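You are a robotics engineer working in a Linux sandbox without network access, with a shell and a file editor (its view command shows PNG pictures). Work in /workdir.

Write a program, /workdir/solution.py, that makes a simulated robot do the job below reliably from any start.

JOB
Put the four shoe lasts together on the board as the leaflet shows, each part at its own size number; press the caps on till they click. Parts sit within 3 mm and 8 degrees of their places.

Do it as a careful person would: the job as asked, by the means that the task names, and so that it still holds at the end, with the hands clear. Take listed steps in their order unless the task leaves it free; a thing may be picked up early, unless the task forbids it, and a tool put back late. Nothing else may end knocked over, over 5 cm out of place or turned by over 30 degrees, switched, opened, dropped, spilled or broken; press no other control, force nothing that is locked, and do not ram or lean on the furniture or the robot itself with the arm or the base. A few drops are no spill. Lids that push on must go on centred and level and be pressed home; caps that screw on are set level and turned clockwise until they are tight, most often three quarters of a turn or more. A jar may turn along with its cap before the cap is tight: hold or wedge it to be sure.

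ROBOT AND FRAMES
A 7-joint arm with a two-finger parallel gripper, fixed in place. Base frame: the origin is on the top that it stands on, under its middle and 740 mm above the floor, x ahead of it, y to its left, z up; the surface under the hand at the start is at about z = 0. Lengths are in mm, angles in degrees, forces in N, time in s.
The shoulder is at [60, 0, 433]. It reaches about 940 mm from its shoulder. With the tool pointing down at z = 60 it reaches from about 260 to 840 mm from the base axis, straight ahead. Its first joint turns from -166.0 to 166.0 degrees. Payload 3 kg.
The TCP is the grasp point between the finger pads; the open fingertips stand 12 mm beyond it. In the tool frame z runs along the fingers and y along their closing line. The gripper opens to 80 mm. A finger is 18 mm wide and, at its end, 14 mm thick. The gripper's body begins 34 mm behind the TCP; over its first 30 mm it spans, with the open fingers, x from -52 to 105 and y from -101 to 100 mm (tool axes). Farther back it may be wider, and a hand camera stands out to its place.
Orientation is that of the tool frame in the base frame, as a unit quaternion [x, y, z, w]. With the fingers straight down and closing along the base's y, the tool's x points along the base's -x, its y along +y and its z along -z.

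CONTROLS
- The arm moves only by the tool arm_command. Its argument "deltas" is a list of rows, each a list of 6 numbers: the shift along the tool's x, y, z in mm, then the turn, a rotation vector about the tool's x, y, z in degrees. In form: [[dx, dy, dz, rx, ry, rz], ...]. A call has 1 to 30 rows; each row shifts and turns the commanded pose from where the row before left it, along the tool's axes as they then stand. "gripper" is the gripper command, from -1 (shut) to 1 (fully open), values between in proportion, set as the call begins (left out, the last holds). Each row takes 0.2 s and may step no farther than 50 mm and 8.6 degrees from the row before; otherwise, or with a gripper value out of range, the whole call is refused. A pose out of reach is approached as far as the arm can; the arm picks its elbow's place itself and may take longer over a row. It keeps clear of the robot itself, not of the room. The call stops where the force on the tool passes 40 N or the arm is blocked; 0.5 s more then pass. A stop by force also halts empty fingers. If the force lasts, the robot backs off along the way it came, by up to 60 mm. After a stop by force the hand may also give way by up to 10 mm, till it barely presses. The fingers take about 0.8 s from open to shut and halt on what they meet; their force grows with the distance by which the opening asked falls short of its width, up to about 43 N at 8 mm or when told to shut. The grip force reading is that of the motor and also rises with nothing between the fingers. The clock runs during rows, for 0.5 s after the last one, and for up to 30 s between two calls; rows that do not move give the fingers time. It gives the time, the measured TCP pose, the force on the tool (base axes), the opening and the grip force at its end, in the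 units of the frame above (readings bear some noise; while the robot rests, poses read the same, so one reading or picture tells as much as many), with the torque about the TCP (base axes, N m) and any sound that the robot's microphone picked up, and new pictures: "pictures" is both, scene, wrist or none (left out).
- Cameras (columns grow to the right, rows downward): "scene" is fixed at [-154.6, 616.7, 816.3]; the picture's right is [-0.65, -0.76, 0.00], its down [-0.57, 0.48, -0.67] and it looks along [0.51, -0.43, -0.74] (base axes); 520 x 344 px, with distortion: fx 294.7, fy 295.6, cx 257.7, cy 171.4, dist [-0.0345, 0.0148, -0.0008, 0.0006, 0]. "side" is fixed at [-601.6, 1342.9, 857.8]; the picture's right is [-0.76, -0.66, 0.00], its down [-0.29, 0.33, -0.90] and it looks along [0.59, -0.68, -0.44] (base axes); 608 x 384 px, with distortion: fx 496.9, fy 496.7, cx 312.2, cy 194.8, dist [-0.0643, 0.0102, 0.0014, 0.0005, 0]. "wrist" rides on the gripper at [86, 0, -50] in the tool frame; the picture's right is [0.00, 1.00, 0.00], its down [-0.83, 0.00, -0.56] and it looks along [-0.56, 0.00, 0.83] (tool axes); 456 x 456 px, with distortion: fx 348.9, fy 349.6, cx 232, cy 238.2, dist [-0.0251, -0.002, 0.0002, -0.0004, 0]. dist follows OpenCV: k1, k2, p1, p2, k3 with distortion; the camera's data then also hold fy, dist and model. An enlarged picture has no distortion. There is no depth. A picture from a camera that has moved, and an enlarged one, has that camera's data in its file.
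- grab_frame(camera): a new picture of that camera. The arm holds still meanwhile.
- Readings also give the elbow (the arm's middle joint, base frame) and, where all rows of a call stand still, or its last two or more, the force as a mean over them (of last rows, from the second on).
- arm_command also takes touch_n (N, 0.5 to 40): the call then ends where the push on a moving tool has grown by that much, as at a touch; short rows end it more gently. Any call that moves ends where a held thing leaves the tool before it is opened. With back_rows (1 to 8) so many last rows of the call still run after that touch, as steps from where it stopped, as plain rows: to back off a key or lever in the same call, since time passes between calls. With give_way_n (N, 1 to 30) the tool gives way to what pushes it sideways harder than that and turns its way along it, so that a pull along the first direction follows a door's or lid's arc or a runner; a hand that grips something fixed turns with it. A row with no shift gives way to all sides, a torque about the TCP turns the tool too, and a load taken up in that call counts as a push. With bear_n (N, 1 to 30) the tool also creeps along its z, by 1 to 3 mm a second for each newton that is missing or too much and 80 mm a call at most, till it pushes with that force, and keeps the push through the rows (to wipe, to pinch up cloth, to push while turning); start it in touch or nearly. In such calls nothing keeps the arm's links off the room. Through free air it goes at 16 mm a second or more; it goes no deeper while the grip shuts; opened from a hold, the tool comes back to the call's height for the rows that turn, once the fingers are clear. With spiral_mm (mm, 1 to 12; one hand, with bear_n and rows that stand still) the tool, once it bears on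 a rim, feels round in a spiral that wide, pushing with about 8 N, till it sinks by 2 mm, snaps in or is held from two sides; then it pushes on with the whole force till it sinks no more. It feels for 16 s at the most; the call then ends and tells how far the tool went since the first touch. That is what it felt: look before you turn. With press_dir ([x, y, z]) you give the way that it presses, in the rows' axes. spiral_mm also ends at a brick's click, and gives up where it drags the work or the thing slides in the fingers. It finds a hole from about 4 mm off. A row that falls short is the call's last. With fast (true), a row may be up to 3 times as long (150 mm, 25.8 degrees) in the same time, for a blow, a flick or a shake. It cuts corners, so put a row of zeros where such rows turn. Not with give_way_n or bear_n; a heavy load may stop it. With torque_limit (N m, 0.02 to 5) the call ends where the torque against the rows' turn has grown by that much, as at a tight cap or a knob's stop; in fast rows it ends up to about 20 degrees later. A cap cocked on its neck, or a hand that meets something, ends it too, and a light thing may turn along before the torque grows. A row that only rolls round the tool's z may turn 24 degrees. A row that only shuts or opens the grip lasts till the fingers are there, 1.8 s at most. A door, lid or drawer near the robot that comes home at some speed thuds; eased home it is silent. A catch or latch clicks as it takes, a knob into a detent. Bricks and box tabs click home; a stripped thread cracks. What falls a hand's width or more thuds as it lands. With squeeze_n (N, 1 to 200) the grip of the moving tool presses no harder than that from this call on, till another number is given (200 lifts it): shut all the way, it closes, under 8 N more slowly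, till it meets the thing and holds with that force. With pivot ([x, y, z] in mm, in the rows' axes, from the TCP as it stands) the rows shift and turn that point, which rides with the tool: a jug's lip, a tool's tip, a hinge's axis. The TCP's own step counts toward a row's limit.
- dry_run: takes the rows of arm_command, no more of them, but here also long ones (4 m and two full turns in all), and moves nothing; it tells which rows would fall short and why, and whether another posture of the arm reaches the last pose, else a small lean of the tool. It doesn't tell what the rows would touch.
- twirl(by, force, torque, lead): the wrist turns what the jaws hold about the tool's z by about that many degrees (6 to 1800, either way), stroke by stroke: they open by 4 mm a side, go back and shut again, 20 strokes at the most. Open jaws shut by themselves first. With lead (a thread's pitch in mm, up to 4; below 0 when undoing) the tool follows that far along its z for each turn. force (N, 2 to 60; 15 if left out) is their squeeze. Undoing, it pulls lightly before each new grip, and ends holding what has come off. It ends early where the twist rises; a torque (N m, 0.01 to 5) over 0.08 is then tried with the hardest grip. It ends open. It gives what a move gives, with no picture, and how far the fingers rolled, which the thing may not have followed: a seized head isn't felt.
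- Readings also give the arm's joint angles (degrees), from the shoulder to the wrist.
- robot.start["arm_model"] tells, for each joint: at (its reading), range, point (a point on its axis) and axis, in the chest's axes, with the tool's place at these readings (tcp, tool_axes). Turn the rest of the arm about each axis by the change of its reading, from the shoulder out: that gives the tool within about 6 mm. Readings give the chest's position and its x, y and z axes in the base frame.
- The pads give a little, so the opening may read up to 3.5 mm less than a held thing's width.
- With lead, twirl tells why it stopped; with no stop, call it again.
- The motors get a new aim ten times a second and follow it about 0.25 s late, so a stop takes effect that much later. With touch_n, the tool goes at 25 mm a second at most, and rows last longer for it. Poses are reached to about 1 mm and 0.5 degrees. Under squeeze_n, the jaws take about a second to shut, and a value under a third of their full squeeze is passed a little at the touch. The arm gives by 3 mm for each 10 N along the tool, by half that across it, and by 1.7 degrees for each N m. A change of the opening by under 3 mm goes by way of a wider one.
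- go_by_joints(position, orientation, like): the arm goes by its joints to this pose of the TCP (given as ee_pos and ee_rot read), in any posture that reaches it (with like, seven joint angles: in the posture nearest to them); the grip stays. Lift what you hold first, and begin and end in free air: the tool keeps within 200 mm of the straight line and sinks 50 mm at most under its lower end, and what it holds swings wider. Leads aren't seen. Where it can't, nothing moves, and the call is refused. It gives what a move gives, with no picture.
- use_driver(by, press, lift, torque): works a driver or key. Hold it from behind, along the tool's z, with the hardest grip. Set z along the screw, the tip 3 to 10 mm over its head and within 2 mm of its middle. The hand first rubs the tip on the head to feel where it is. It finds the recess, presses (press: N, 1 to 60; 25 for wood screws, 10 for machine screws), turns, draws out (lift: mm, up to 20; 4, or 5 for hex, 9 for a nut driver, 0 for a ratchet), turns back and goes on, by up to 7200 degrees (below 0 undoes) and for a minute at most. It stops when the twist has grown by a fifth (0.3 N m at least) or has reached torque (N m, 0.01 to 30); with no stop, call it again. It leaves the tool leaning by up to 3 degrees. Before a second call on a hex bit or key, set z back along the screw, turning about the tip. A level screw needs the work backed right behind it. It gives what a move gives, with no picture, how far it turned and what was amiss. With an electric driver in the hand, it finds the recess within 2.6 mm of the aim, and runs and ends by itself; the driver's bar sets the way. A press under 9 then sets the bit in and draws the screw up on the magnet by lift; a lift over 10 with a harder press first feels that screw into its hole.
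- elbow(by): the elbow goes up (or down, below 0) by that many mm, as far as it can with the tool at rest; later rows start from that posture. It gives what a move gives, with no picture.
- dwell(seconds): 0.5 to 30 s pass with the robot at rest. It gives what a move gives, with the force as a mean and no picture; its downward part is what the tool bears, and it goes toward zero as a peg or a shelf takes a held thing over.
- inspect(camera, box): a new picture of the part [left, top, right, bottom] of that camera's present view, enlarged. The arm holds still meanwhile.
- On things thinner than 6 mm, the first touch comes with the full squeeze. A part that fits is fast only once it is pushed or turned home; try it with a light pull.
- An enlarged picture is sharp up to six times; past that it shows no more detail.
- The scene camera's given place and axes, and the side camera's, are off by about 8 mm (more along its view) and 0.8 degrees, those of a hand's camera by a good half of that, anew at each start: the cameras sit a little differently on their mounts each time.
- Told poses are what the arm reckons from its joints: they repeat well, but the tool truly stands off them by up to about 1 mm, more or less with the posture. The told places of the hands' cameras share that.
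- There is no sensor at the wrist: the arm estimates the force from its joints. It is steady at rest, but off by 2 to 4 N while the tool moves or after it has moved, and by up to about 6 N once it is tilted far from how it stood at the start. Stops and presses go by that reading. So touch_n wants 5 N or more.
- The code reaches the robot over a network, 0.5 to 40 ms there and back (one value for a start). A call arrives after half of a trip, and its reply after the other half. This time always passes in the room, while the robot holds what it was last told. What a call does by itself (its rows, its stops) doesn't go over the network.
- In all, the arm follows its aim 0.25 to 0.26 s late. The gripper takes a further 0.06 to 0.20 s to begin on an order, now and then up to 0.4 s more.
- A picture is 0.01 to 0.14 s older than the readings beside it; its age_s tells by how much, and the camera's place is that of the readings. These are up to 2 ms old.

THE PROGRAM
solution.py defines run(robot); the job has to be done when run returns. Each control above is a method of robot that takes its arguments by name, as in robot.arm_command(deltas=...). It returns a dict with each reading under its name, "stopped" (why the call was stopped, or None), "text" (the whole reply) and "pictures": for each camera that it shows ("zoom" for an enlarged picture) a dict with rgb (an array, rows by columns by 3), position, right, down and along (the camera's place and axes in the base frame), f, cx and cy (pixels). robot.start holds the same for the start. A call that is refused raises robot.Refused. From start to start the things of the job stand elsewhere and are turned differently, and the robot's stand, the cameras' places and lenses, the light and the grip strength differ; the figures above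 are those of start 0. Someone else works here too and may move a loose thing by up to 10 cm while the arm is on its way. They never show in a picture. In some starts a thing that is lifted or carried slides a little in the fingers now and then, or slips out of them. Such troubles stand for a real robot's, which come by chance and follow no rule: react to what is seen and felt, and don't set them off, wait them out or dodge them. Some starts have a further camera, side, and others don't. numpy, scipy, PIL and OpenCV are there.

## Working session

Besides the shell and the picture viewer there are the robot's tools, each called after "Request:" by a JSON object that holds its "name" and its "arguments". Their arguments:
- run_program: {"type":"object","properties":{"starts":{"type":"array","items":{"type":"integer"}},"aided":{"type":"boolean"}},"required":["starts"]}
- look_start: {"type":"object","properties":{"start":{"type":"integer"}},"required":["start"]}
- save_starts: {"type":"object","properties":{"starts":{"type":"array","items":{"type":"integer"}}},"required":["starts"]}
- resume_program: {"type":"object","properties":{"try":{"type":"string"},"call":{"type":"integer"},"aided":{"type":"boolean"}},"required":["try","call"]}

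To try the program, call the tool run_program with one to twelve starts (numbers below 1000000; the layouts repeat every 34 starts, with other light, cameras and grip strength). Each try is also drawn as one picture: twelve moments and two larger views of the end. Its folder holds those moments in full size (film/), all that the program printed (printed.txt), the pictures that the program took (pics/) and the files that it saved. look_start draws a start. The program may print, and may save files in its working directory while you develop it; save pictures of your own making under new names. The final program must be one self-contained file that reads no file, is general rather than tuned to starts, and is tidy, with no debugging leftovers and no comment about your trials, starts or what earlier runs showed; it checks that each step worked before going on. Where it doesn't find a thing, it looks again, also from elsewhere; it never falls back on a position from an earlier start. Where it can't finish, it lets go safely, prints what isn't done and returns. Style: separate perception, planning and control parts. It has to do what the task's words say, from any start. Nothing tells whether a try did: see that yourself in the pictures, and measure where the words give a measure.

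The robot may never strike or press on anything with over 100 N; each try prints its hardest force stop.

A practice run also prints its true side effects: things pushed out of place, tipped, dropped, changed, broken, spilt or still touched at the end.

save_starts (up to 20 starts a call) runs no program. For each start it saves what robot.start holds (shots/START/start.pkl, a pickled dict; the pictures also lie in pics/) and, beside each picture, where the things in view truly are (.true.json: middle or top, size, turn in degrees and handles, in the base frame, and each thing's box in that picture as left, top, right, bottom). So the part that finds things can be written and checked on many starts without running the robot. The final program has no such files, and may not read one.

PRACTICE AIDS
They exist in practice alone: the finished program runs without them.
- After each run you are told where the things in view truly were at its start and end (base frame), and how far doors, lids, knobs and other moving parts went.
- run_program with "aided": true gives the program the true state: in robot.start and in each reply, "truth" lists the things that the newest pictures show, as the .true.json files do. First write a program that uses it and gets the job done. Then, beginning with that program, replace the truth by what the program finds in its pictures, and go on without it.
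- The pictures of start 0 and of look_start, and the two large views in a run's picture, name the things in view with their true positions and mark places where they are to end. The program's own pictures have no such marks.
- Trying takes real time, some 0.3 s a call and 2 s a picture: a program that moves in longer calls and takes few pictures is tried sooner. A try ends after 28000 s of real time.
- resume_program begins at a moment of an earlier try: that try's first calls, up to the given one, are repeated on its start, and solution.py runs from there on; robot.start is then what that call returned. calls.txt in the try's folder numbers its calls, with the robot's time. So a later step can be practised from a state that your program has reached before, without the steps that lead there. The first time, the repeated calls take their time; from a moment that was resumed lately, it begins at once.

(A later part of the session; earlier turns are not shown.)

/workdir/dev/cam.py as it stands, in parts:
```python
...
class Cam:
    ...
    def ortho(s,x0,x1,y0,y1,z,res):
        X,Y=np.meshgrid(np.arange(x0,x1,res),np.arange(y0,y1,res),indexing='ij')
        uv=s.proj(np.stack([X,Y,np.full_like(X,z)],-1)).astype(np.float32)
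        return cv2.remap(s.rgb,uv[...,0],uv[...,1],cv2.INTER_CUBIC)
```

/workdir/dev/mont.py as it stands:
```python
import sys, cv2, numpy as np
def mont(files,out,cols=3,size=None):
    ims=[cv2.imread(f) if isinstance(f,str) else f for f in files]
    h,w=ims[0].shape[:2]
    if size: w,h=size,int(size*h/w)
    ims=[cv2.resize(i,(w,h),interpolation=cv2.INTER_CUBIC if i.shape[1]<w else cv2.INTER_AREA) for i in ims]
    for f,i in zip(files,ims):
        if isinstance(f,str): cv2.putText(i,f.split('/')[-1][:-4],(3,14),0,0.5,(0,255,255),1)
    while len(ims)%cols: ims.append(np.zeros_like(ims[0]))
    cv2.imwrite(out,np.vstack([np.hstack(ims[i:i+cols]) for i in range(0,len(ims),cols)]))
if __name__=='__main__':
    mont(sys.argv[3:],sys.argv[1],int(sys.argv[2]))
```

```bash
cd /workdir; python3 - <<'E'
import pickle,sys,cv2,numpy as np
sys.path.insert(0,'dev')
from mont import mont
ims=[]
for s in (1,9,17):
    L=pickle.load(open(f'runs/009_start{s}/survey.pkl','rb'))
    L.sort(key=lambda l:np.arctan2(l['p'][1],l['p'][0]-60))
    ims+=[l['pic']['rgb'][...,::-1] for l in L[1:]]
mont(ims,'pics/a.png',6,320)
E
```

```text
(no output)
```

View /workdir/pics/a.png

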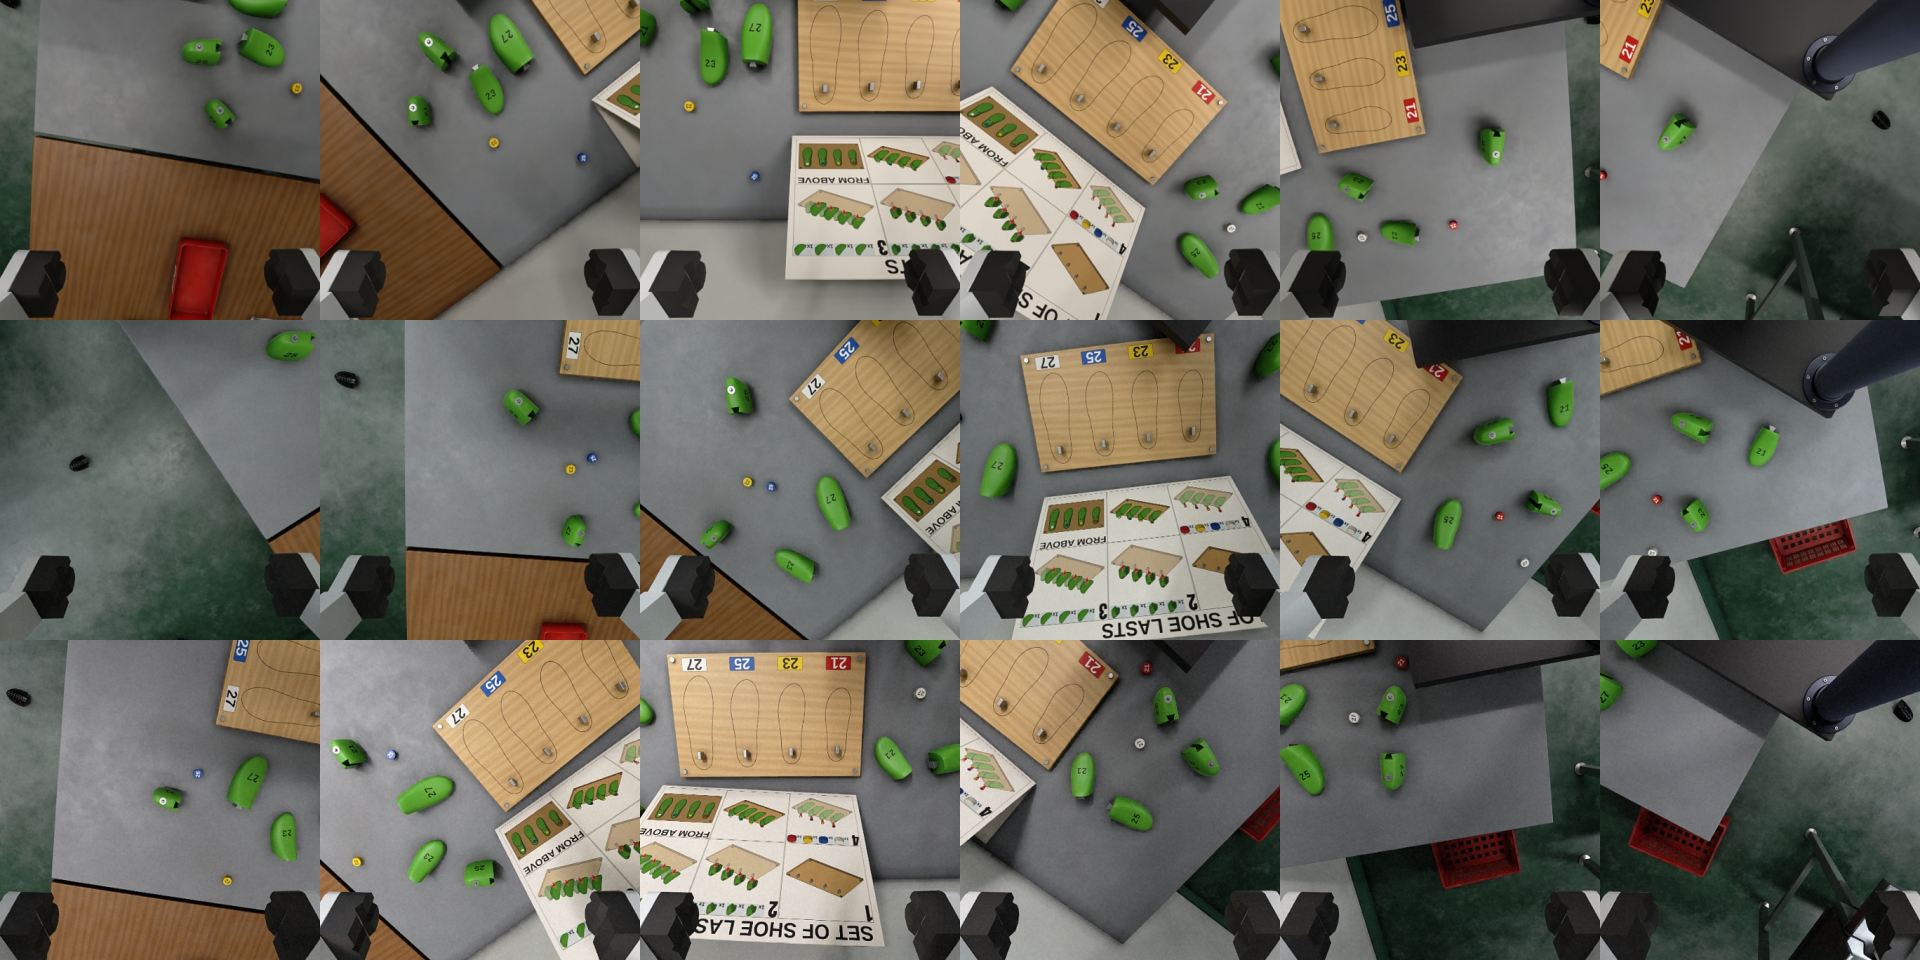

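```bash
cd /workdir; python3 - <<'E'
import pickle,sys,cv2,numpy as np,glob
from scipy.spatial.transform import Rotation as Rot
sys.path.insert(0,'dev')
from cam import Cam
np.set_printoptions(suppress=True,precision=3,linewidth=200)
al=[]
for f in sorted(glob.glob('runs/009_*/survey.pkl')):
    L=pickle.load(open(f,'rb')); m=[]
    for l in L:
        c=Cam(l['pic']); m.append(np.r_[l['R'].T@(c.c-l['p']),(l['R'].T@c.A)[:,2],(l['R'].T@c.A)[2,0]])
    al.append(np.mean(m,0)); print(f[5:17],al[-1],np.std(m,0)[:3])
print(np.mean(al,0))
# label and board geometry from the calibrated close views of start 0
L=pickle.load(open('runs/005_start0/ex2.pkl','rb'))
corr=np.array([1.241,0.377,10.675,0.273,-0.322,0.077])
B=[l for l in L if l['tag']=='board']
o=Cam(B[0]['pic'],corr).ortho(361.4-170,361.4+110,80.7-210,80.7+210,15.05,.3)[...,::-1].copy()
for k in range(-160,110,20): o[int((k+170)/.3),::8]=(255,0,0); cv2.putText(o,str(-k),(2,int((k+170)/.3)),0,.4,(0,255,255))
for k in range(-200,210,20): o[::8,int((k+210)/.3)]=(255,0,0); cv2.putText(o,str(-k),(int((k+210)/.3),12),0,.4,(0,255,255))
cv2.imwrite('pics/a.png',o)
E
```

```text
009_start0/s [ 86.439  -0.16  -51.446  -0.563  -0.      0.827  -0.   ] [0.438 0.508 0.176]
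009_start1/s [ 86.431  -0.113 -51.19   -0.563   0.001   0.826  -0.   ] [0.264 0.316 0.087]
009_start11/ [ 86.704   0.109 -51.101  -0.563  -0.      0.827  -0.   ] [0.285 0.488 0.248]
009_start12/ [ 86.408   0.04  -51.192  -0.562   0.      0.827   0.   ] [0.335 0.48  0.181]
009_start17/ [ 86.572   0.003 -51.325  -0.563   0.001   0.827  -0.   ] [0.449 0.335 0.184]
009_start18/ [ 86.593  -0.023 -51.173  -0.563  -0.      0.827  -0.   ] [0.299 0.488 0.289]
009_start2/s [ 86.498   0.052 -51.003  -0.562  -0.      0.827   0.   ] [0.306 0.21  0.126]
009_start20/ [ 86.416  -0.135 -51.039  -0.563   0.001   0.827  -0.   ] [0.344 0.173 0.259]
009_start27/ [ 86.282   0.11  -51.298  -0.563   0.      0.827   0.   ] [0.348 0.419 0.2  ]
009_start3/s [ 86.623  -0.011 -51.401  -0.562  -0.001   0.827   0.001] [0.421 0.375 0.201]
009_start6/s [ 86.537  -0.232 -51.292  -0.562   0.001   0.827  -0.   ] [0.412 0.326 0.177]
009_start9/s [ 86.632  -0.108 -51.305  -0.562  -0.001   0.827   0.   ] [0.551 0.435 0.27 ]
[ 86.511  -0.039 -51.23   -0.563   0.      0.827   0.   ]
```

View /workdir/pics/a.png

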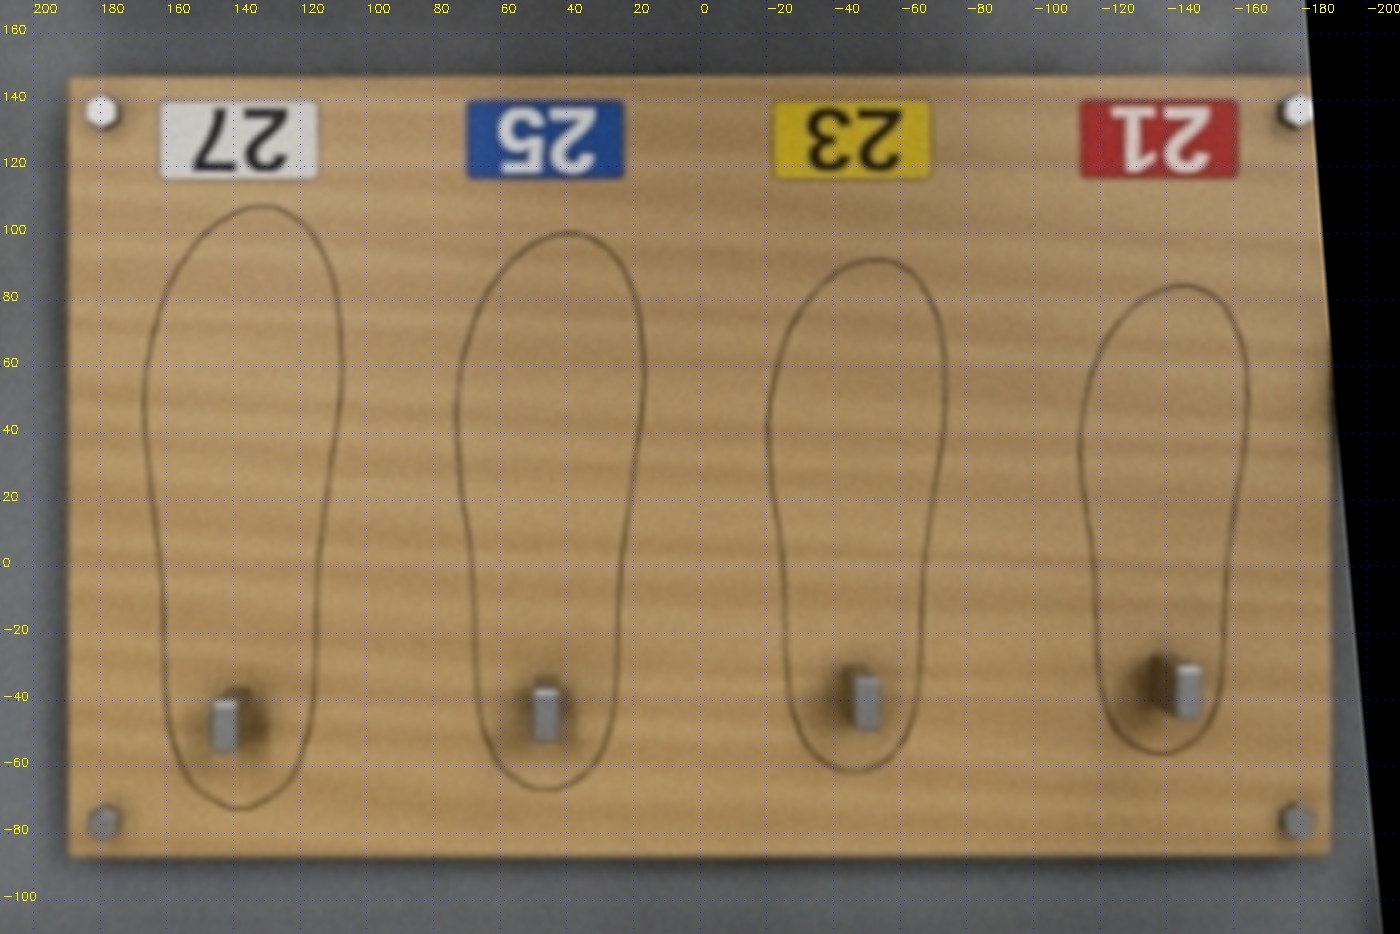

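```bash
cd /workdir && ls . dev runs && cat dev/exlib.py dev/cam.py dev/mont.py
```

```text
.:
dev
pics
runs
shots
solution.py
start0
tab.py

dev:
board0.pkl
board0b.pkl
cam.py
ex1.py
ex2.py
ex3.py
ex4.py
ex5.py
ex6.py
exlib.py
fitshape.py
fitshape2.py
mont.py
shape0.pkl
shape1.pkl
t1.py
t2.py
t3.py
t4.py
t5.py
t6.py
t7.py
t8.py

runs:
003_start18
004_start0
005_start0
006_start0
007_start18
008_start0
009_start0
009_start1
009_start11
009_start12
009_start17
009_start18
009_start2
009_start20
009_start27
009_start3
009_start6
009_start9
import numpy as np, pickle, cv2, json
from scipy.spatial.transform import Rotation as Rot

def down_rot(yaw, pitch=0.0):
    """yaw: heading of the camera's forward direction; pitch>0 tips the fingers forward."""
    base = np.array([[-1,0,0],[0,1,0],[0,0,-1.]])
    return Rot.from_euler('z',yaw,degrees=True).as_matrix() @ Rot.from_euler('y',-pitch,degrees=True).as_matrix() @ base

CAM_P=np.array([86.3,0,-51.3])
def cam_pose(target, dist, yaw, off):
    """TCP pose so the camera looks at target; off = angle of the view from straight down"""
    R=down_rot(yaw, off-34.2)
    along=R@np.array([-0.562,0,0.827])
    c=np.array(target,float)-along*dist
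    return c-R@CAM_P, R

class Arm:
    def __init__(s, robot):
        s.robot=robot; s.log=[]; s.upd(robot.start); s.cp=s.p.copy(); s.cR=s.R.copy(); s.last=None
    def upd(s,r):
        if 'ee_pos' in r:
            s.r=r
            s.p=np.array(r['ee_pos']); s.R=Rot.from_quat(r['ee_rot']).as_matrix()
        return r
    def rows(s,p,R,step=45,ang=8):
        p=np.array(p,float)
        rv=Rot.from_matrix(s.cR.T@R).as_rotvec()
        n=int(max(1,np.ceil(np.linalg.norm(p-s.cp)/step),np.ceil(np.degrees(np.linalg.norm(rv))/ang)))
        out=[];Rk=s.cR
        for k in range(n):
            out.append(list(Rk.T@(p-s.cp)/n)+list(np.degrees(rv)/n))
            Rk=Rk@Rot.from_rotvec(rv/n).as_matrix()
        return [[float(x) for x in r] for r in out]
    def dry(s,p,R):
        r=s.robot.dry_run(deltas=s.rows(p,R,200,30))
        return r
    def sync(s):
        s.cp=s.p.copy(); s.cR=s.R.copy()
    def go(s,p,R=None,step=45,ang=8,hold=0,**kw):
        R=s.cR if R is None else R
        rows=s.rows(p,R,step,ang)+[[0.]*6]*hold
        for i in range(0,len(rows),30):
            r=s.upd(s.robot.arm_command(deltas=rows[i:i+30],**kw))
            if r['stopped']:
                print('stopped',r['stopped'],r['text']); s.sync(); return False
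        s.cp=np.array(p,float); s.cR=R
        print('go',np.round(p,1),'err',np.round(s.p-s.cp,1),np.round(np.degrees(Rot.from_matrix(s.R@s.cR.T).as_rotvec()),2),'F',r['contact_force'],'w',r['width'],'j',r['joint angles'],'t',r['time'])
        if np.linalg.norm(s.p-s.cp)>5:
            print('SHORT',r['text']); s.sync(); return False
        return True
    def shot(s,tag,box=None,camera='wrist'):
        r=s.robot.grab_frame(camera=camera) if box is None else s.robot.inspect(camera=camera,box=[int(b) for b in box])
        pic=list(r['pictures'].values())[0]
        if box is None: s.last=pic
        s.log.append(dict(tag=tag,pic=pic,p=s.p,R=s.R,truth=r.get('truth'),box=box,q=s.r['joint angles'],cp=s.cp,cR=s.cR))
        return pic
    def zoom(s,tag,pt,size):
        c=s.p+s.R@CAM_P
        A=s.R@np.array([[0,1,0],[-0.827,0,-0.562],[-0.562,0,0.827]]).T
        v=A.T@(np.array(pt)-c); u=232+349*v[0]/v[2]; w=238+349*v[1]/v[2]; h=max(38,349*size/v[2]/2)
        h=min(h,228); u=np.clip(u,h,456-h); w=np.clip(w,h,456-h)
        return s.shot(tag,[u-h,w-h,u+h,w+h])
    def save(s,name):
        pickle.dump(s.log,open(name,'wb'))
import numpy as np, cv2, pickle
from scipy.spatial.transform import Rotation as Rot
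class Cam:
    def __init__(s,pic,corr=np.zeros(6)):
        s.rgb=pic['rgb']; s.f=pic['f']; s.fy=pic.get('fy',pic['f']); s.cx=pic['cx']-.5; s.cy=pic['cy']-.5
        s.dist=np.array(pic.get('dist',np.zeros(5)),float)
        A=np.array([pic['right'],pic['down'],pic['along']],float).T
        u,_,vt=np.linalg.svd(A); s.A0=u@vt; s.c0=np.array(pic['position'],float); s.set(corr)
    def set(s,corr):
        s.A=s.A0@Rot.from_rotvec(np.radians(corr[3:6])).as_matrix(); s.c=s.c0+s.A0@corr[:3]; return s
    def proj(s,P):
        v=(np.asarray(P,float)-s.c)@s.A
        x=v[...,0]/v[...,2]; y=v[...,1]/v[...,2]
        k1,k2,p1,p2,k3=s.dist; r=x*x+y*y; g=1+k1*r+k2*r*r
        return np.stack([s.cx+s.f*(x*g+2*p1*x*y+p2*(r+2*x*x)), s.cy+s.fy*(y*g+p1*(r+2*y*y)+2*p2*x*y)],-1)
    def ray(s,uv):
        uv=np.asarray(uv,float); xd=(uv[...,0]-s.cx)/s.f; yd=(uv[...,1]-s.cy)/s.fy
        k1,k2,p1,p2,k3=s.dist; x=xd;y=yd
        for _ in range(5):
            r=x*x+y*y; g=1+k1*r+k2*r*r
            x,y=(xd-2*p1*x*y-p2*(r+2*x*x))/g,(yd-p1*(r+2*y*y)-2*p2*x*y)/g
        return np.stack([x,y,np.ones_like(x)],-1)@s.A.T
    def plane(s,uv,z):
        d=s.ray(uv); return s.c+d*((z-s.c[2])/d[...,2:3])
    def ortho(s,x0,x1,y0,y1,z,res):
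        X,Y=np.meshgrid(np.arange(x0,x1,res),np.arange(y0,y1,res),indexing='ij')
        uv=s.proj(np.stack([X,Y,np.full_like(X,z)],-1)).astype(np.float32)
        return cv2.remap(s.rgb,uv[...,0],uv[...,1],cv2.INTER_CUBIC)
import sys, cv2, numpy as np
def mont(files,out,cols=3,size=None):
    ims=[cv2.imread(f) if isinstance(f,str) else f for f in files]
    h,w=ims[0].shape[:2]
    if size: w,h=size,int(size*h/w)
    ims=[cv2.resize(i,(w,h),interpolation=cv2.INTER_CUBIC if i.shape[1]<w else cv2.INTER_AREA) for i in ims]
    for f,i in zip(files,ims):
        if isinstance(f,str): cv2.putText(i,f.split('/')[-1][:-4],(3,14),0,0.5,(0,255,255),1)
    while len(ims)%cols: ims.append(np.zeros_like(ims[0]))
    cv2.imwrite(out,np.vstack([np.hstack(ims[i:i+cols]) for i in range(0,len(ims),cols)]))
if __name__=='__main__':
    mont(sys.argv[3:],sys.argv[1],int(sys.argv[2]))
```

```bash
cd /workdir && cat dev/fitshape2.py; cat dev/t2.py; cat dev/ex6.py
```

```text
from fitshape import *
import fitshape as F
import warnings; warnings.simplefilter('ignore')
def run2(kind,size,x0,th,cams,show,nb):
    nh=len(th); W0=F.W.copy()
    x=np.r_[x0,np.zeros(nb)+.5,0,0,0,0,np.zeros(3*len(cams))]; k0=len(x0)+nb+4
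    c0=[c.c.copy() for c in cams]
    def model(x):
        bb=np.zeros(nh)
        if nb: bb[-nb:]=x[len(x0):len(x0)+nb]
        F.W[:]=W0
        if kind=='heel': F.W[:3]+=x[k0-4:k0-1]
        else: F.W[-3:]+=x[k0-4:k0-1]
        F.W*=1+x[k0-1]
        for j,c in enumerate(cams): c.c=c0[j]+x[k0+3*j:k0+3*j+3]
        return surf(kind,size,th,x[4:4+nh],x[4+nh:6+nh],x[6+nh:8+nh],bb)
    for rng in [6,4,3,3,2,2]:
        V=model(x);E=edges(V);R,t=pose(x);obs=[]
        for cam in cams:
            idx,P,N=contour(E,cam,R,t); N/=np.linalg.norm(N,axis=1)[:,None]
            uv=cam.proj(P); n=cam.proj(P+N*.1)-uv; n/=np.linalg.norm(n,axis=1)[:,None]
            m=mask(V,cam,R,t); o=np.round(uv+2.5*n).astype(int); ins=(o>4).all(1)&(o<451).all(1); o=np.clip(o,0,455)
            ok=ins&(m[o[:,1],o[:,0]]==0)
            Pl=(P-t)@R
            if kind=='heel': ok&=~((Pl[:,0]>-11)&(abs(Pl[:,1])<9)); ok&=~((abs(Pl[:,0]+.24*size*20/3)<12)&(Pl[:,2]>45))
            off,k=measure(cam,uv,n,rng); ok&=k
            obs.append((idx[ok],(uv+off[:,None]*n)[ok],n[ok]))
        def res(x):
            E=edges(model(x));R,t=pose(x)
            return np.nan_to_num(np.concatenate([((cam.proj(contour(E,cam,R,t,i)[1])-m)*n).sum(1)*200/cam.f for cam,(i,m,n) in zip(cams,obs)]+[np.diff(np.diff(x[4:4+nh])/np.diff(th))*.0005,x[k0:]*.3,x[k0-4:k0-1]*2,x[len(x0):len(x0)+nb]*.01]))
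        sol=least_squares(res,x,loss='soft_l1',f_scale=.1,max_nfev=8,x_scale='jac');x=sol.x
    print(kind,np.round(x[:4],2),'\nh',np.round(x[4:4+nh],2),'\nexp',np.round(x[4+nh:8+nh],2),'\nb',np.round(x[len(x0):len(x0)+nb],2),'\nw',np.round(x[k0-4:k0],3),len(sol.fun),np.round(np.median(abs(sol.fun)),3),'\n',np.round(x[k0:].reshape(-1,3).T,2))
    ims=[];V=model(x);E=edges(V);R,t=pose(x)
    for cam,(i,m,n) in zip(cams,obs):
        im=(cam.rgb[...,::-1].astype(float)*1.5).clip(0,255).astype(np.uint8).copy()
        uv=cam.proj(contour(E,cam,R,t,i)[1]); r=((m-uv)*n).sum(1)
        for a,nn,rr in zip(uv,n,r):
            b=a+nn*rr*10; cv2.line(im,tuple(np.round(a).astype(int)),tuple(np.round(b).astype(int)),(0,0,255) if rr>0 else (255,128,0),1)
        ims.append(im)
    from mont import mont; mont(ims[::2][:8],show,4)
    F.W[:]=W0
    return x,cams,R,t
L=pickle.load(open('runs/006_start0/ex3.pkl','rb'))
np.set_printoptions(suppress=True,linewidth=200)
xf,xh=pickle.load(open('dev/shape0.pkl','rb')); xh[4]=35; xf[-4:]=2.8;xh[-4:]=2.8
a=run2('fore',21,xf,np.array([.4,.45,.5,.55,.6,.65,.7,.75,.8,.85,.9,.94,.97,.99,1]),[Cam(l['pic'],corr) for l in L if l['tag']=='fore'],'pics/a.png',9)
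b=run2('heel',23,xh,np.array([0,.01,.03,.06,.1,.15,.2,.25,.3,.35,.4]),[Cam(l['pic'],corr) for l in L if l['tag']=='heel'],'pics/b.png',0)
pickle.dump((a,b),open('dev/shape1.pkl','wb'))
cv2.imwrite('pics/c.png',np.vstack([cv2.imread('pics/a.png'),cv2.imread('pics/b.png')]))
import sys; sys.path.insert(0,'dev')
from cam import *
from scipy.interpolate import CubicSpline
from scipy.optimize import least_squares
from scipy import ndimage as ndi
L=pickle.load(open('runs/005_start0/ex2.pkl','rb'))
B=[l for l in L if l['tag'] in('board','bz','peg')]
cams=[Cam(l['pic']) for l in B]
# initial outlines from ortho of view 0
o=cams[0].ortho(190.,470,-130.,290,12.,0.5).astype(float).mean(2)
seeds=[(305,140),(310,330),(313,522),(316,714)]
bh=cv2.morphologyEx(o,cv2.MORPH_BLACKHAT,np.ones((11,11)))
m=(bh>14).astype(np.uint8)
n,lab=cv2.connectedComponents(1-m,connectivity=4)
curves=[]
for r,c in seeds:
    reg=ndi.binary_fill_holes(lab==lab[r,c]); reg=ndi.binary_dilation(reg,iterations=2)
    reg=ndi.gaussian_filter(reg.astype(float),3)>0.5
    ct=max(cv2.findContours(reg.astype(np.uint8),0,1)[0],key=len)[:,0,:].astype(float)
    P=np.c_[190+ct[:,1]*.5,-130+ct[:,0]*.5]; P=ndi.gaussian_filter1d(P,4,axis=0,mode='wrap')
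    s=np.r_[0,np.cumsum(np.linalg.norm(np.diff(np.r_[P,P[:1]],axis=0),axis=1))]
    t=np.linspace(0,s[-1],160,endpoint=False)
    curves.append(np.c_[np.interp(t,s[:-1],P[:,0]),np.interp(t,s[:-1],P[:,1])]); print(s[-1],P.min(0),P.max(0))
curves[3]=(curves[2]-[365,128])*[21/23,50/53]+[365-1,128+95.5]
def normals(C):
    T=np.roll(C,-1,0)-np.roll(C,1,0); T=ndi.gaussian_filter1d(T,1,axis=0,mode='wrap'); T/=np.linalg.norm(T,axis=1)[:,None]; return T,np.c_[-T[:,1],T[:,0]]
x=np.r_[np.zeros(6),12,0,0]
for c in cams: c.cx0,c.cy0=c.cx,c.cy
for it,rng in enumerate([4,3,2,1.5,1.5,1.5]):
    P=np.vstack(curves); T=np.vstack([normals(c)[0] for c in curves]); N=np.vstack([normals(c)[1] for c in curves])
    obs=[]
    for c in cams:
        c.set(x[:6]); s=np.arange(-rng-2.5,rng+2.51,0.1)
        Q=P[:,None]+s[None,:,None]*N[:,None]; uv=c.proj(np.dstack([Q,np.full(Q.shape[:2],x[6])]))
        g=c.rgb.astype(np.float32)[...,0]
        v=ndi.map_coordinates(g,[uv[...,1],uv[...,0]],order=3,cval=np.nan)
        v=ndi.gaussian_filter1d(v,3,axis=1)
        d=np.minimum(v[:,:-50],v[:,50:])-v[:,25:-25]
        d2=(v[:,:-50]+v[:,50:])/2-v[:,25:-25]
        d=np.nan_to_num(d,nan=-9);k=np.nan_to_num(d2,nan=-9).argmax(1); ok=(d[np.arange(len(k)),k]>12)&(k>0)&(k<d.shape[1]-1)&(uv.min((1,2))>2)&(uv.max((1,2))<453)
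        obs.append((np.where(ok)[0],uv[np.arange(len(k)),k+25][ok]))
    def offs(x):
        out=np.full((len(cams),len(P)),np.nan)
        for j,(c,(i,uv)) in enumerate(zip(cams,obs)):
            c.cx=c.cx0+x[7]; c.cy=c.cy0+x[8]
            out[j,i]=((c.set(x[:6]).plane(uv,x[6])[:,:2]-P[i])*N[i]).sum(1)
        return out
    def res(x):
        o=offs(x); r=o-np.nanmean(o,0); return r[np.isfinite(r)]
    sol=least_squares(res,x,loss='soft_l1',f_scale=0.2); x=sol.x
    o=offs(x); mu=np.nan_to_num(np.nanmean(o,0)); print(np.round(x,3),np.std(res(x)),len(sol.fun))
    P=P+mu[:,None]*N; curves=[P[i*160:(i+1)*160] for i in range(4)]
for j,l in enumerate(B):
    r=o[j]-mu; ok=np.isfinite(r); sh=np.linalg.lstsq(N[ok],r[ok],rcond=None)[0]
    print(l['tag'],ok.sum(),np.round(sh,2),np.round(np.std(r[ok]-N[ok]@sh),3),l['q'])
pickle.dump((x,curves),open('dev/board0.pkl','wb'))
for c in curves: print(c.min(0),c.max(0),c.max(0)-c.min(0))
def run(robot):
    a=Arm(robot)
    def pose(az): return [60+385*np.cos(np.radians(az)),385*np.sin(np.radians(az)),460],down_rot(az,-20)
    az0=np.degrees(np.arctan2(a.p[1],a.p[0]-60))
    a.go([a.p[0],a.p[1],460]); a.go(*pose(az0))
    azs=[-120,-80,-40,0,40,80,120]
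    if az0>0: azs=azs[::-1]
    for az in azs:
        n=int(abs(az-az0)//45)
        for k in range(n): a.go(*pose(az0+(az-az0)*(k+1)/(n+1)))
        a.go(*pose(az),hold=1); az0=az; a.shot('survey')
    a.save('survey.pkl')
```

```bash
cd /workdir && cat dev/fitshape.py; ls runs/009_start0 runs/009_start0/pics runs/006_start0 start0/pics; cat shots/0/pics/000_scene.true.json | head -c 3000
```

```text
import sys; sys.path.insert(0,'dev')
from cam import *
from scipy.optimize import least_squares
from scipy.interpolate import PchipInterpolator as PC
from scipy import ndimage as ndi
corr=np.array([1.241,0.377,10.675,0.273,-0.322,0.077])
TW=np.array([0,0.01,.03,.06,.1,.15,.2,.25,.3,.35,.4,.45,.5,.55,.6,.65,.7,.75,.8,.85,.9,.94,.97,.99,1])
W=np.array([.1,.243,.421,.559,.654,.722,.752,.766,.774,.782,.797,.829,.871,.914,.949,.979,.991,.978,.939,.877,.762,.616,.454,.266,.1])
C=np.array([0,0,0,0,0,0,0,0,0,0,0,0,0,-.07,-.3,-.66,-1.1,-1.75,-2.5,-3.38,-4.3,-5.28,-6.1,-6.6,-6.8])
def surf(kind,size,th,hh,nn,mm,bb):
    L=size*20/3; Wd=50.1+1.5*(size-21)
    t=np.r_[0,.005,.01,.02,.03,.045,.06,.08,np.arange(.1,.401,.025)] if kind=='heel' else np.r_[np.arange(.4,.901,.02),.92,.94,.955,.97,.98,.99,.995,1]
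    w=PC(TW,W)(t)*Wd/2; c=PC(TW,C)(t); h=PC(th,hh)(t); b=PC(th,bb)(t)
    n=np.interp(t,[t[0],t[-1]],nn)[:,None]; m=np.interp(t,[t[0],t[-1]],mm)[:,None]
    a=np.linspace(0,np.pi,41); ca,sa=np.cos(a),np.sin(a)
    r=(np.abs(ca)**3+np.abs(sa)**3)**(1/3); u=ca/r; v=np.abs(sa/r)   # evenly spread
    # radial solve of |y|^n+z^m=1
    k=np.ones((len(t),len(a)))
    for _ in range(8):
        f=np.abs(k*u)**n+(k*v)**m-1; df=(n*np.abs(k*u)**n+m*(k*v)**m)/k; k=k-f/df
    V=np.stack([np.broadcast_to(((t-.4)*L)[:,None],k.shape),c[:,None]+w[:,None]*k*u,b[:,None]+(h-b)[:,None]*k*v],-1)
    return V
def edges(V):
    du=np.gradient(V,axis=0); dv=np.gradient(V,axis=1); N=np.cross(dv,du); N/=np.linalg.norm(N,axis=-1,keepdims=True)
    P1=[V[:,:-1],V[:-1]];P2=[V[:,1:],V[1:]];N1=[N[:,:-1],N[:-1]];N2=[N[:,1:],N[1:]]
    for sl,nrm in [((slice(None),0),[0,0,-1]),((slice(None),-1),[0,0,-1]),((0,slice(None)),[-1,0,0]),((-1,slice(None)),[1,0,0])]:
        P1.append(V[sl]);P2.append(V[sl]);N1.append(N[sl]);N2.append(np.broadcast_to(nrm,N[sl].shape))
    for i,s in((0,-1),(-1,1)):
        q=V[i,0]+np.linspace(.05,.95,12)[:,None]*(V[i,-1]-V[i,0]); P1.append(q);P2.append(q);N1.append(np.broadcast_to([s,0,0],q.shape));N2.append(np.broadcast_to([0,0,-1],q.shape))
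    return [np.vstack([x.reshape(-1,3) for x in X]) for X in(P1,P2,N1,N2)]
def pose(x):
    return Rot.from_euler('z',x[2],degrees=True).as_matrix(),np.array([x[0],x[1],x[3]])
def contour(E,cam,R,t,idx=None):
    P1,P2,N1,N2=E if idx is None else [e[idx] for e in E]
    c=R.T@(cam.c-t); s1=((P1-c)*N1).sum(1); s2=((P2-c)*N2).sum(1)
    if idx is None:
        idx=np.where(s1*s2<0)[0]; P1,P2,N1,N2,s1,s2=[e[idx] for e in(P1,P2,N1,N2,s1,s2)]
    a=(s1/(s1-s2))[:,None]
    return idx,(P1+a*(P2-P1))@R.T+t,(N1+a*(N2-N1))@R.T
def mask(V,cam,R,t):
    uv=cam.proj(V@R.T+t); m=np.zeros(cam.rgb.shape[:2],np.uint8)
    for i in range(len(V)-1):
        cv2.fillConvexPoly(m,np.round(cv2.convexHull(uv[i:i+2].reshape(-1,2).astype(np.float32))*16).astype(np.int32),1,shift=4)
    return m
def measure(cam,uv,n,rng):
    s=np.arange(-rng-4,rng+4.01,.5); Q=(uv[:,None]+s[None,:,None]*n[:,None]).astype(np.float32)
    c=cv2.remap(cam.rgb.astype(np.float32),Q[...,0],Q[...,1],cv2.INTER_LINEAR,borderValue=(np.nan,)*3)
    g=(c[...,1]-np.maximum(c[...,0],c[...,2]))/(c[...,1]+15); g=np.clip(g,0,.3)
    g=ndi.uniform_filter1d(g,3,axis=1)
    d=np.nan_to_num(g[:,4:-12]-g[:,12:-4],nan=-1); k=d.argmax(1); i=np.arange(len(k)); ok=d[i,k]>.12
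    w=c[i[:,None],k[:,None]+np.arange(17)]
    a=w[:,:4].mean(1);b=w[:,-4:].mean(1); al=((w[:,3:-3]-b[:,None])*(a-b)[:,None]).sum(2)/(((a-b)**2).sum(1)[:,None]+1e-6)
    off=s[k+8]+(np.clip(al,-.2,1.2).sum(1)-5.5)*.5
    ok&=np.isfinite(off)&(np.linalg.norm(a-b,axis=1)>20)
    return off,ok
def run(kind,size,x0,th,hh,cams,show):
    nh=len(th)
    x=np.r_[x0,0,hh,3,3,3,3]
    def model(x): return surf(kind,size,th,x[4:4+nh],x[4+nh:6+nh],x[6+nh:8+nh],np.zeros(nh))
    for rng in [25,15,8,5,3,3,2]:
        V=model(x);E=edges(V);R,t=pose(x);obs=[]
        for cam in cams:
            idx,P,N=contour(E,cam,R,t); N/=np.linalg.norm(N,axis=1)[:,None]
            uv=cam.proj(P); n=cam.proj(P+N*.1)-uv; n/=np.linalg.norm(n,axis=1)[:,None]
            m=mask(V,cam,R,t); o=np.round(uv+2.5*n).astype(int); ins=(o>4).all(1)&(o<451).all(1); o=np.clip(o,0,455)
            ok=ins&(m[o[:,1],o[:,0]]==0)
            Pl=(P-t)@R
            if kind=='heel': ok&=~((Pl[:,0]>-11)&(abs(Pl[:,1])<9)); ok&=~((abs(Pl[:,0]+.24*size*20/3)<12)&(Pl[:,2]>45))
            off,k=measure(cam,uv,n,rng); ok&=k
            obs.append((idx[ok],(uv+off[:,None]*n)[ok],n[ok]))
        def res(x):
            E=edges(model(x));R,t=pose(x)
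            return np.concatenate([((cam.proj(contour(E,cam,R,t,i)[1])-m)*n).sum(1)*200/cam.f for cam,(i,m,n) in zip(cams,obs)]+[np.diff(x[4:4+nh],2)*.02])
        sol=least_squares(res,x,loss='soft_l1',f_scale=max(.15,rng/20),max_nfev=6,x_scale='jac');x=sol.x
        print(kind,np.round(x,2),len(sol.fun),np.round(np.median(abs(sol.fun)),3))
    ims=[];V=model(x);E=edges(V);R,t=pose(x)
    for cam,(i,m,n) in zip(cams,obs):
        im=(cam.rgb[...,::-1].astype(float)*1.5).clip(0,255).astype(np.uint8).copy()
        uv=cam.proj(contour(E,cam,R,t,i)[1]); r=((m-uv)*n).sum(1)
        for a,nn,rr in zip(uv,n,r):
            b=a+nn*rr*10; cv2.line(im,tuple(np.round(a).astype(int)),tuple(np.round(b).astype(int)),(0,0,255) if rr>0 else (255,128,0),1)
        ims.append(im)
    from mont import mont; mont(ims[::2][:8],show,4)
    return x
if __name__=='__main__':
    L=pickle.load(open('runs/006_start0/ex3.pkl','rb'))
    np.set_printoptions(suppress=True,linewidth=200)
    xf=run('fore',21,[294,288.5,85],np.array([.4,.45,.5,.55,.6,.65,.7,.75,.8,.85,.9,.94,.97,.99,1]),[51,47,43,39,35,32,29,27,25,23,20,17,14,10,5],[Cam(l['pic'],corr) for l in L if l['tag']=='fore'],'pics/a.png')
    xh=run('heel',23,[85-30.7*np.cos(np.radians(58)),460-30.7*np.sin(np.radians(58)),238],np.array([0,.01,.03,.06,.1,.15,.2,.25,.3,.35,.4]),[30,40,48,52,54,55,55,55,55,55,54],[Cam(l['pic'],corr) for l in L if l['tag']=='heel'],'pics/b.png')
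    pickle.dump((xf,xh),open('dev/shape0.pkl','wb'))
runs/006_start0:
calls.txt
ex3.pkl
film
film.png
pics
printed.txt
solution.py

runs/009_start0:
calls.txt
film
film.png
pics
printed.txt
solution.py
survey.pkl

runs/009_start0/pics:
000_scene.json
000_scene.png
000_side.json
000_side.png
000_wrist.json
000_wrist.png
006_wrist.json
006_wrist.png
008_wrist.json
008_wrist.png
011_wrist.json
011_wrist.png
013_wrist.json
013_wrist.png
015_wrist.json
015_wrist.png
018_wrist.json
018_wrist.png
021_wrist.json
021_wrist.png

start0/pics:
000_scene.json
000_scene.png
000_side.json
000_side.png
000_wrist.json
000_wrist.png
{"time_s": 0.0, "things": [{"name": "heel block", "centre": [416.0, -269.0, 30.0], "size": [40.0, 56.0, 60.0], "yaw": -24.0, "tilt": 0, "foot_top_z": [0.0, 60.0], "box": [321, 113, 337, 127]}, {"name": "last forepart", "centre": [297.0, 326.0, 25.0], "size": [50.0, 93.0, 51.0], "yaw": 175.0, "tilt": 0, "foot_top_z": [0.0, 51.0], "box": [220, 201, 247, 225]}, {"name": "heel block", "centre": [85.0, 460.0, 32.0], "size": [42.0, 61.0, 63.0], "yaw": -32.0, "tilt": 0, "foot_top_z": [0.0, 63.0], "box": [229, 281, 254, 302]}, {"name": "last forepart", "centre": [404.0, -376.0, 27.0], "size": [53.0, 101.0, 54.0], "yaw": 5.0, "tilt": 0, "foot_top_z": [0.0, 54.0], "box": [337, 109, 355, 123]}, {"name": "heel block", "centre": [301.0, -373.0, 33.0], "size": [45.0, 66.0, 66.0], "yaw": 92.0, "tilt": 0, "foot_top_z": [0.0, 66.0], "box": [355, 117, 374, 133]}, {"name": "last forepart", "centre": [492.0, 475.0, 28.0], "size": [56.0, 109.0, 56.0], "yaw": 70.0, "tilt": 0, "foot_top_z": [0.0, 56.0], "box": [155, 188, 173, 215]}, {"name": "heel block", "centre": [469.0, 338.0, 35.0], "size": [47.0, 72.0, 69.0], "yaw": -80.0, "tilt": 0, "foot_top_z": [0.0, 69.0], "box": [192, 171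, 214, 195]}, {"name": "last forepart", "centre": [280.0, -186.0, 30.0], "size": [59.0, 117.0, 59.0], "yaw": 102.0, "tilt": 0, "foot_top_z": [0.0, 59.0], "box": [327, 140, 356, 160]}, {"name": "size cap", "centre": [323.0, 552.0, 6.0], "size": [20.0, 20.0, 11.0], "yaw": -30.0, "tilt": 0, "foot_top_z": [0.0, 11.0], "box": [164, 247, 171, 255]}, {"name": "size cap", "centre": [603.0, -262.0, 6.0], "size": [20.0, 20.0, 11.0], "yaw": 25.0, "tilt": 0, "foot_top_z": [0.0, 11.0]}, {"name": "size cap", "centre": [337.0, -262.0, 6.0], "size": [20.0, 20.0, 11.0], "yaw": 104.0, "tilt": 0, "foot_top_z": [0.0, 11.0], "box": [339, 132, 344, 137]}, {"name": "size cap", "centre": [72.0, 278.0, 6.0], "size": [20.0, 20.0, 11.0], "yaw": 44.0, "tilt": 0, "foot_top_z": [0.0, 11.0], "box": [289, 253, 297, 262]}]}
```

View /workdir/start0/pics/000_scene.png

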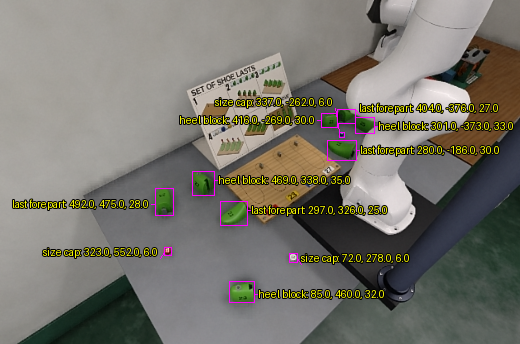

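```bash
cd /workdir && cat > /tmp/v.py <<'E'
import sys; sys.path.insert(0,'dev')
import pickle, numpy as np, cv2
from mont import mont
L=pickle.load(open('runs/009_start0/survey.pkl','rb'))
mont([l['pic']['rgb'][...,::-1].copy() for l in L[1:7]],'pics/a.png',3)
L=pickle.load(open('runs/008_start0/ex5.pkl','rb'))
print([(l['tag'],l['box']) for l in L])
mont([l['pic']['rgb'][...,::-1].copy() for l in L][:16],'pics/b.png',4,380)
E
python /tmp/v.py
```

```text
[('pre', None), ('closed', None), ('lift', None), ('hover', None), ('in', None), ('placed', None), ('fpre', None), ('fpre', None), ('fclosed', None), ('flift', None), ('fside', None), ('fhover', None), ('fin', None), ('fin', None), ('fin', None), ('fplaced', None), ('cpre', None), ('cpre', None), ('cclosed', None), ('chover', None), ('cin', None), ('cin', None), ('cin', None), ('cin', None), ('cplaced', None)]
```

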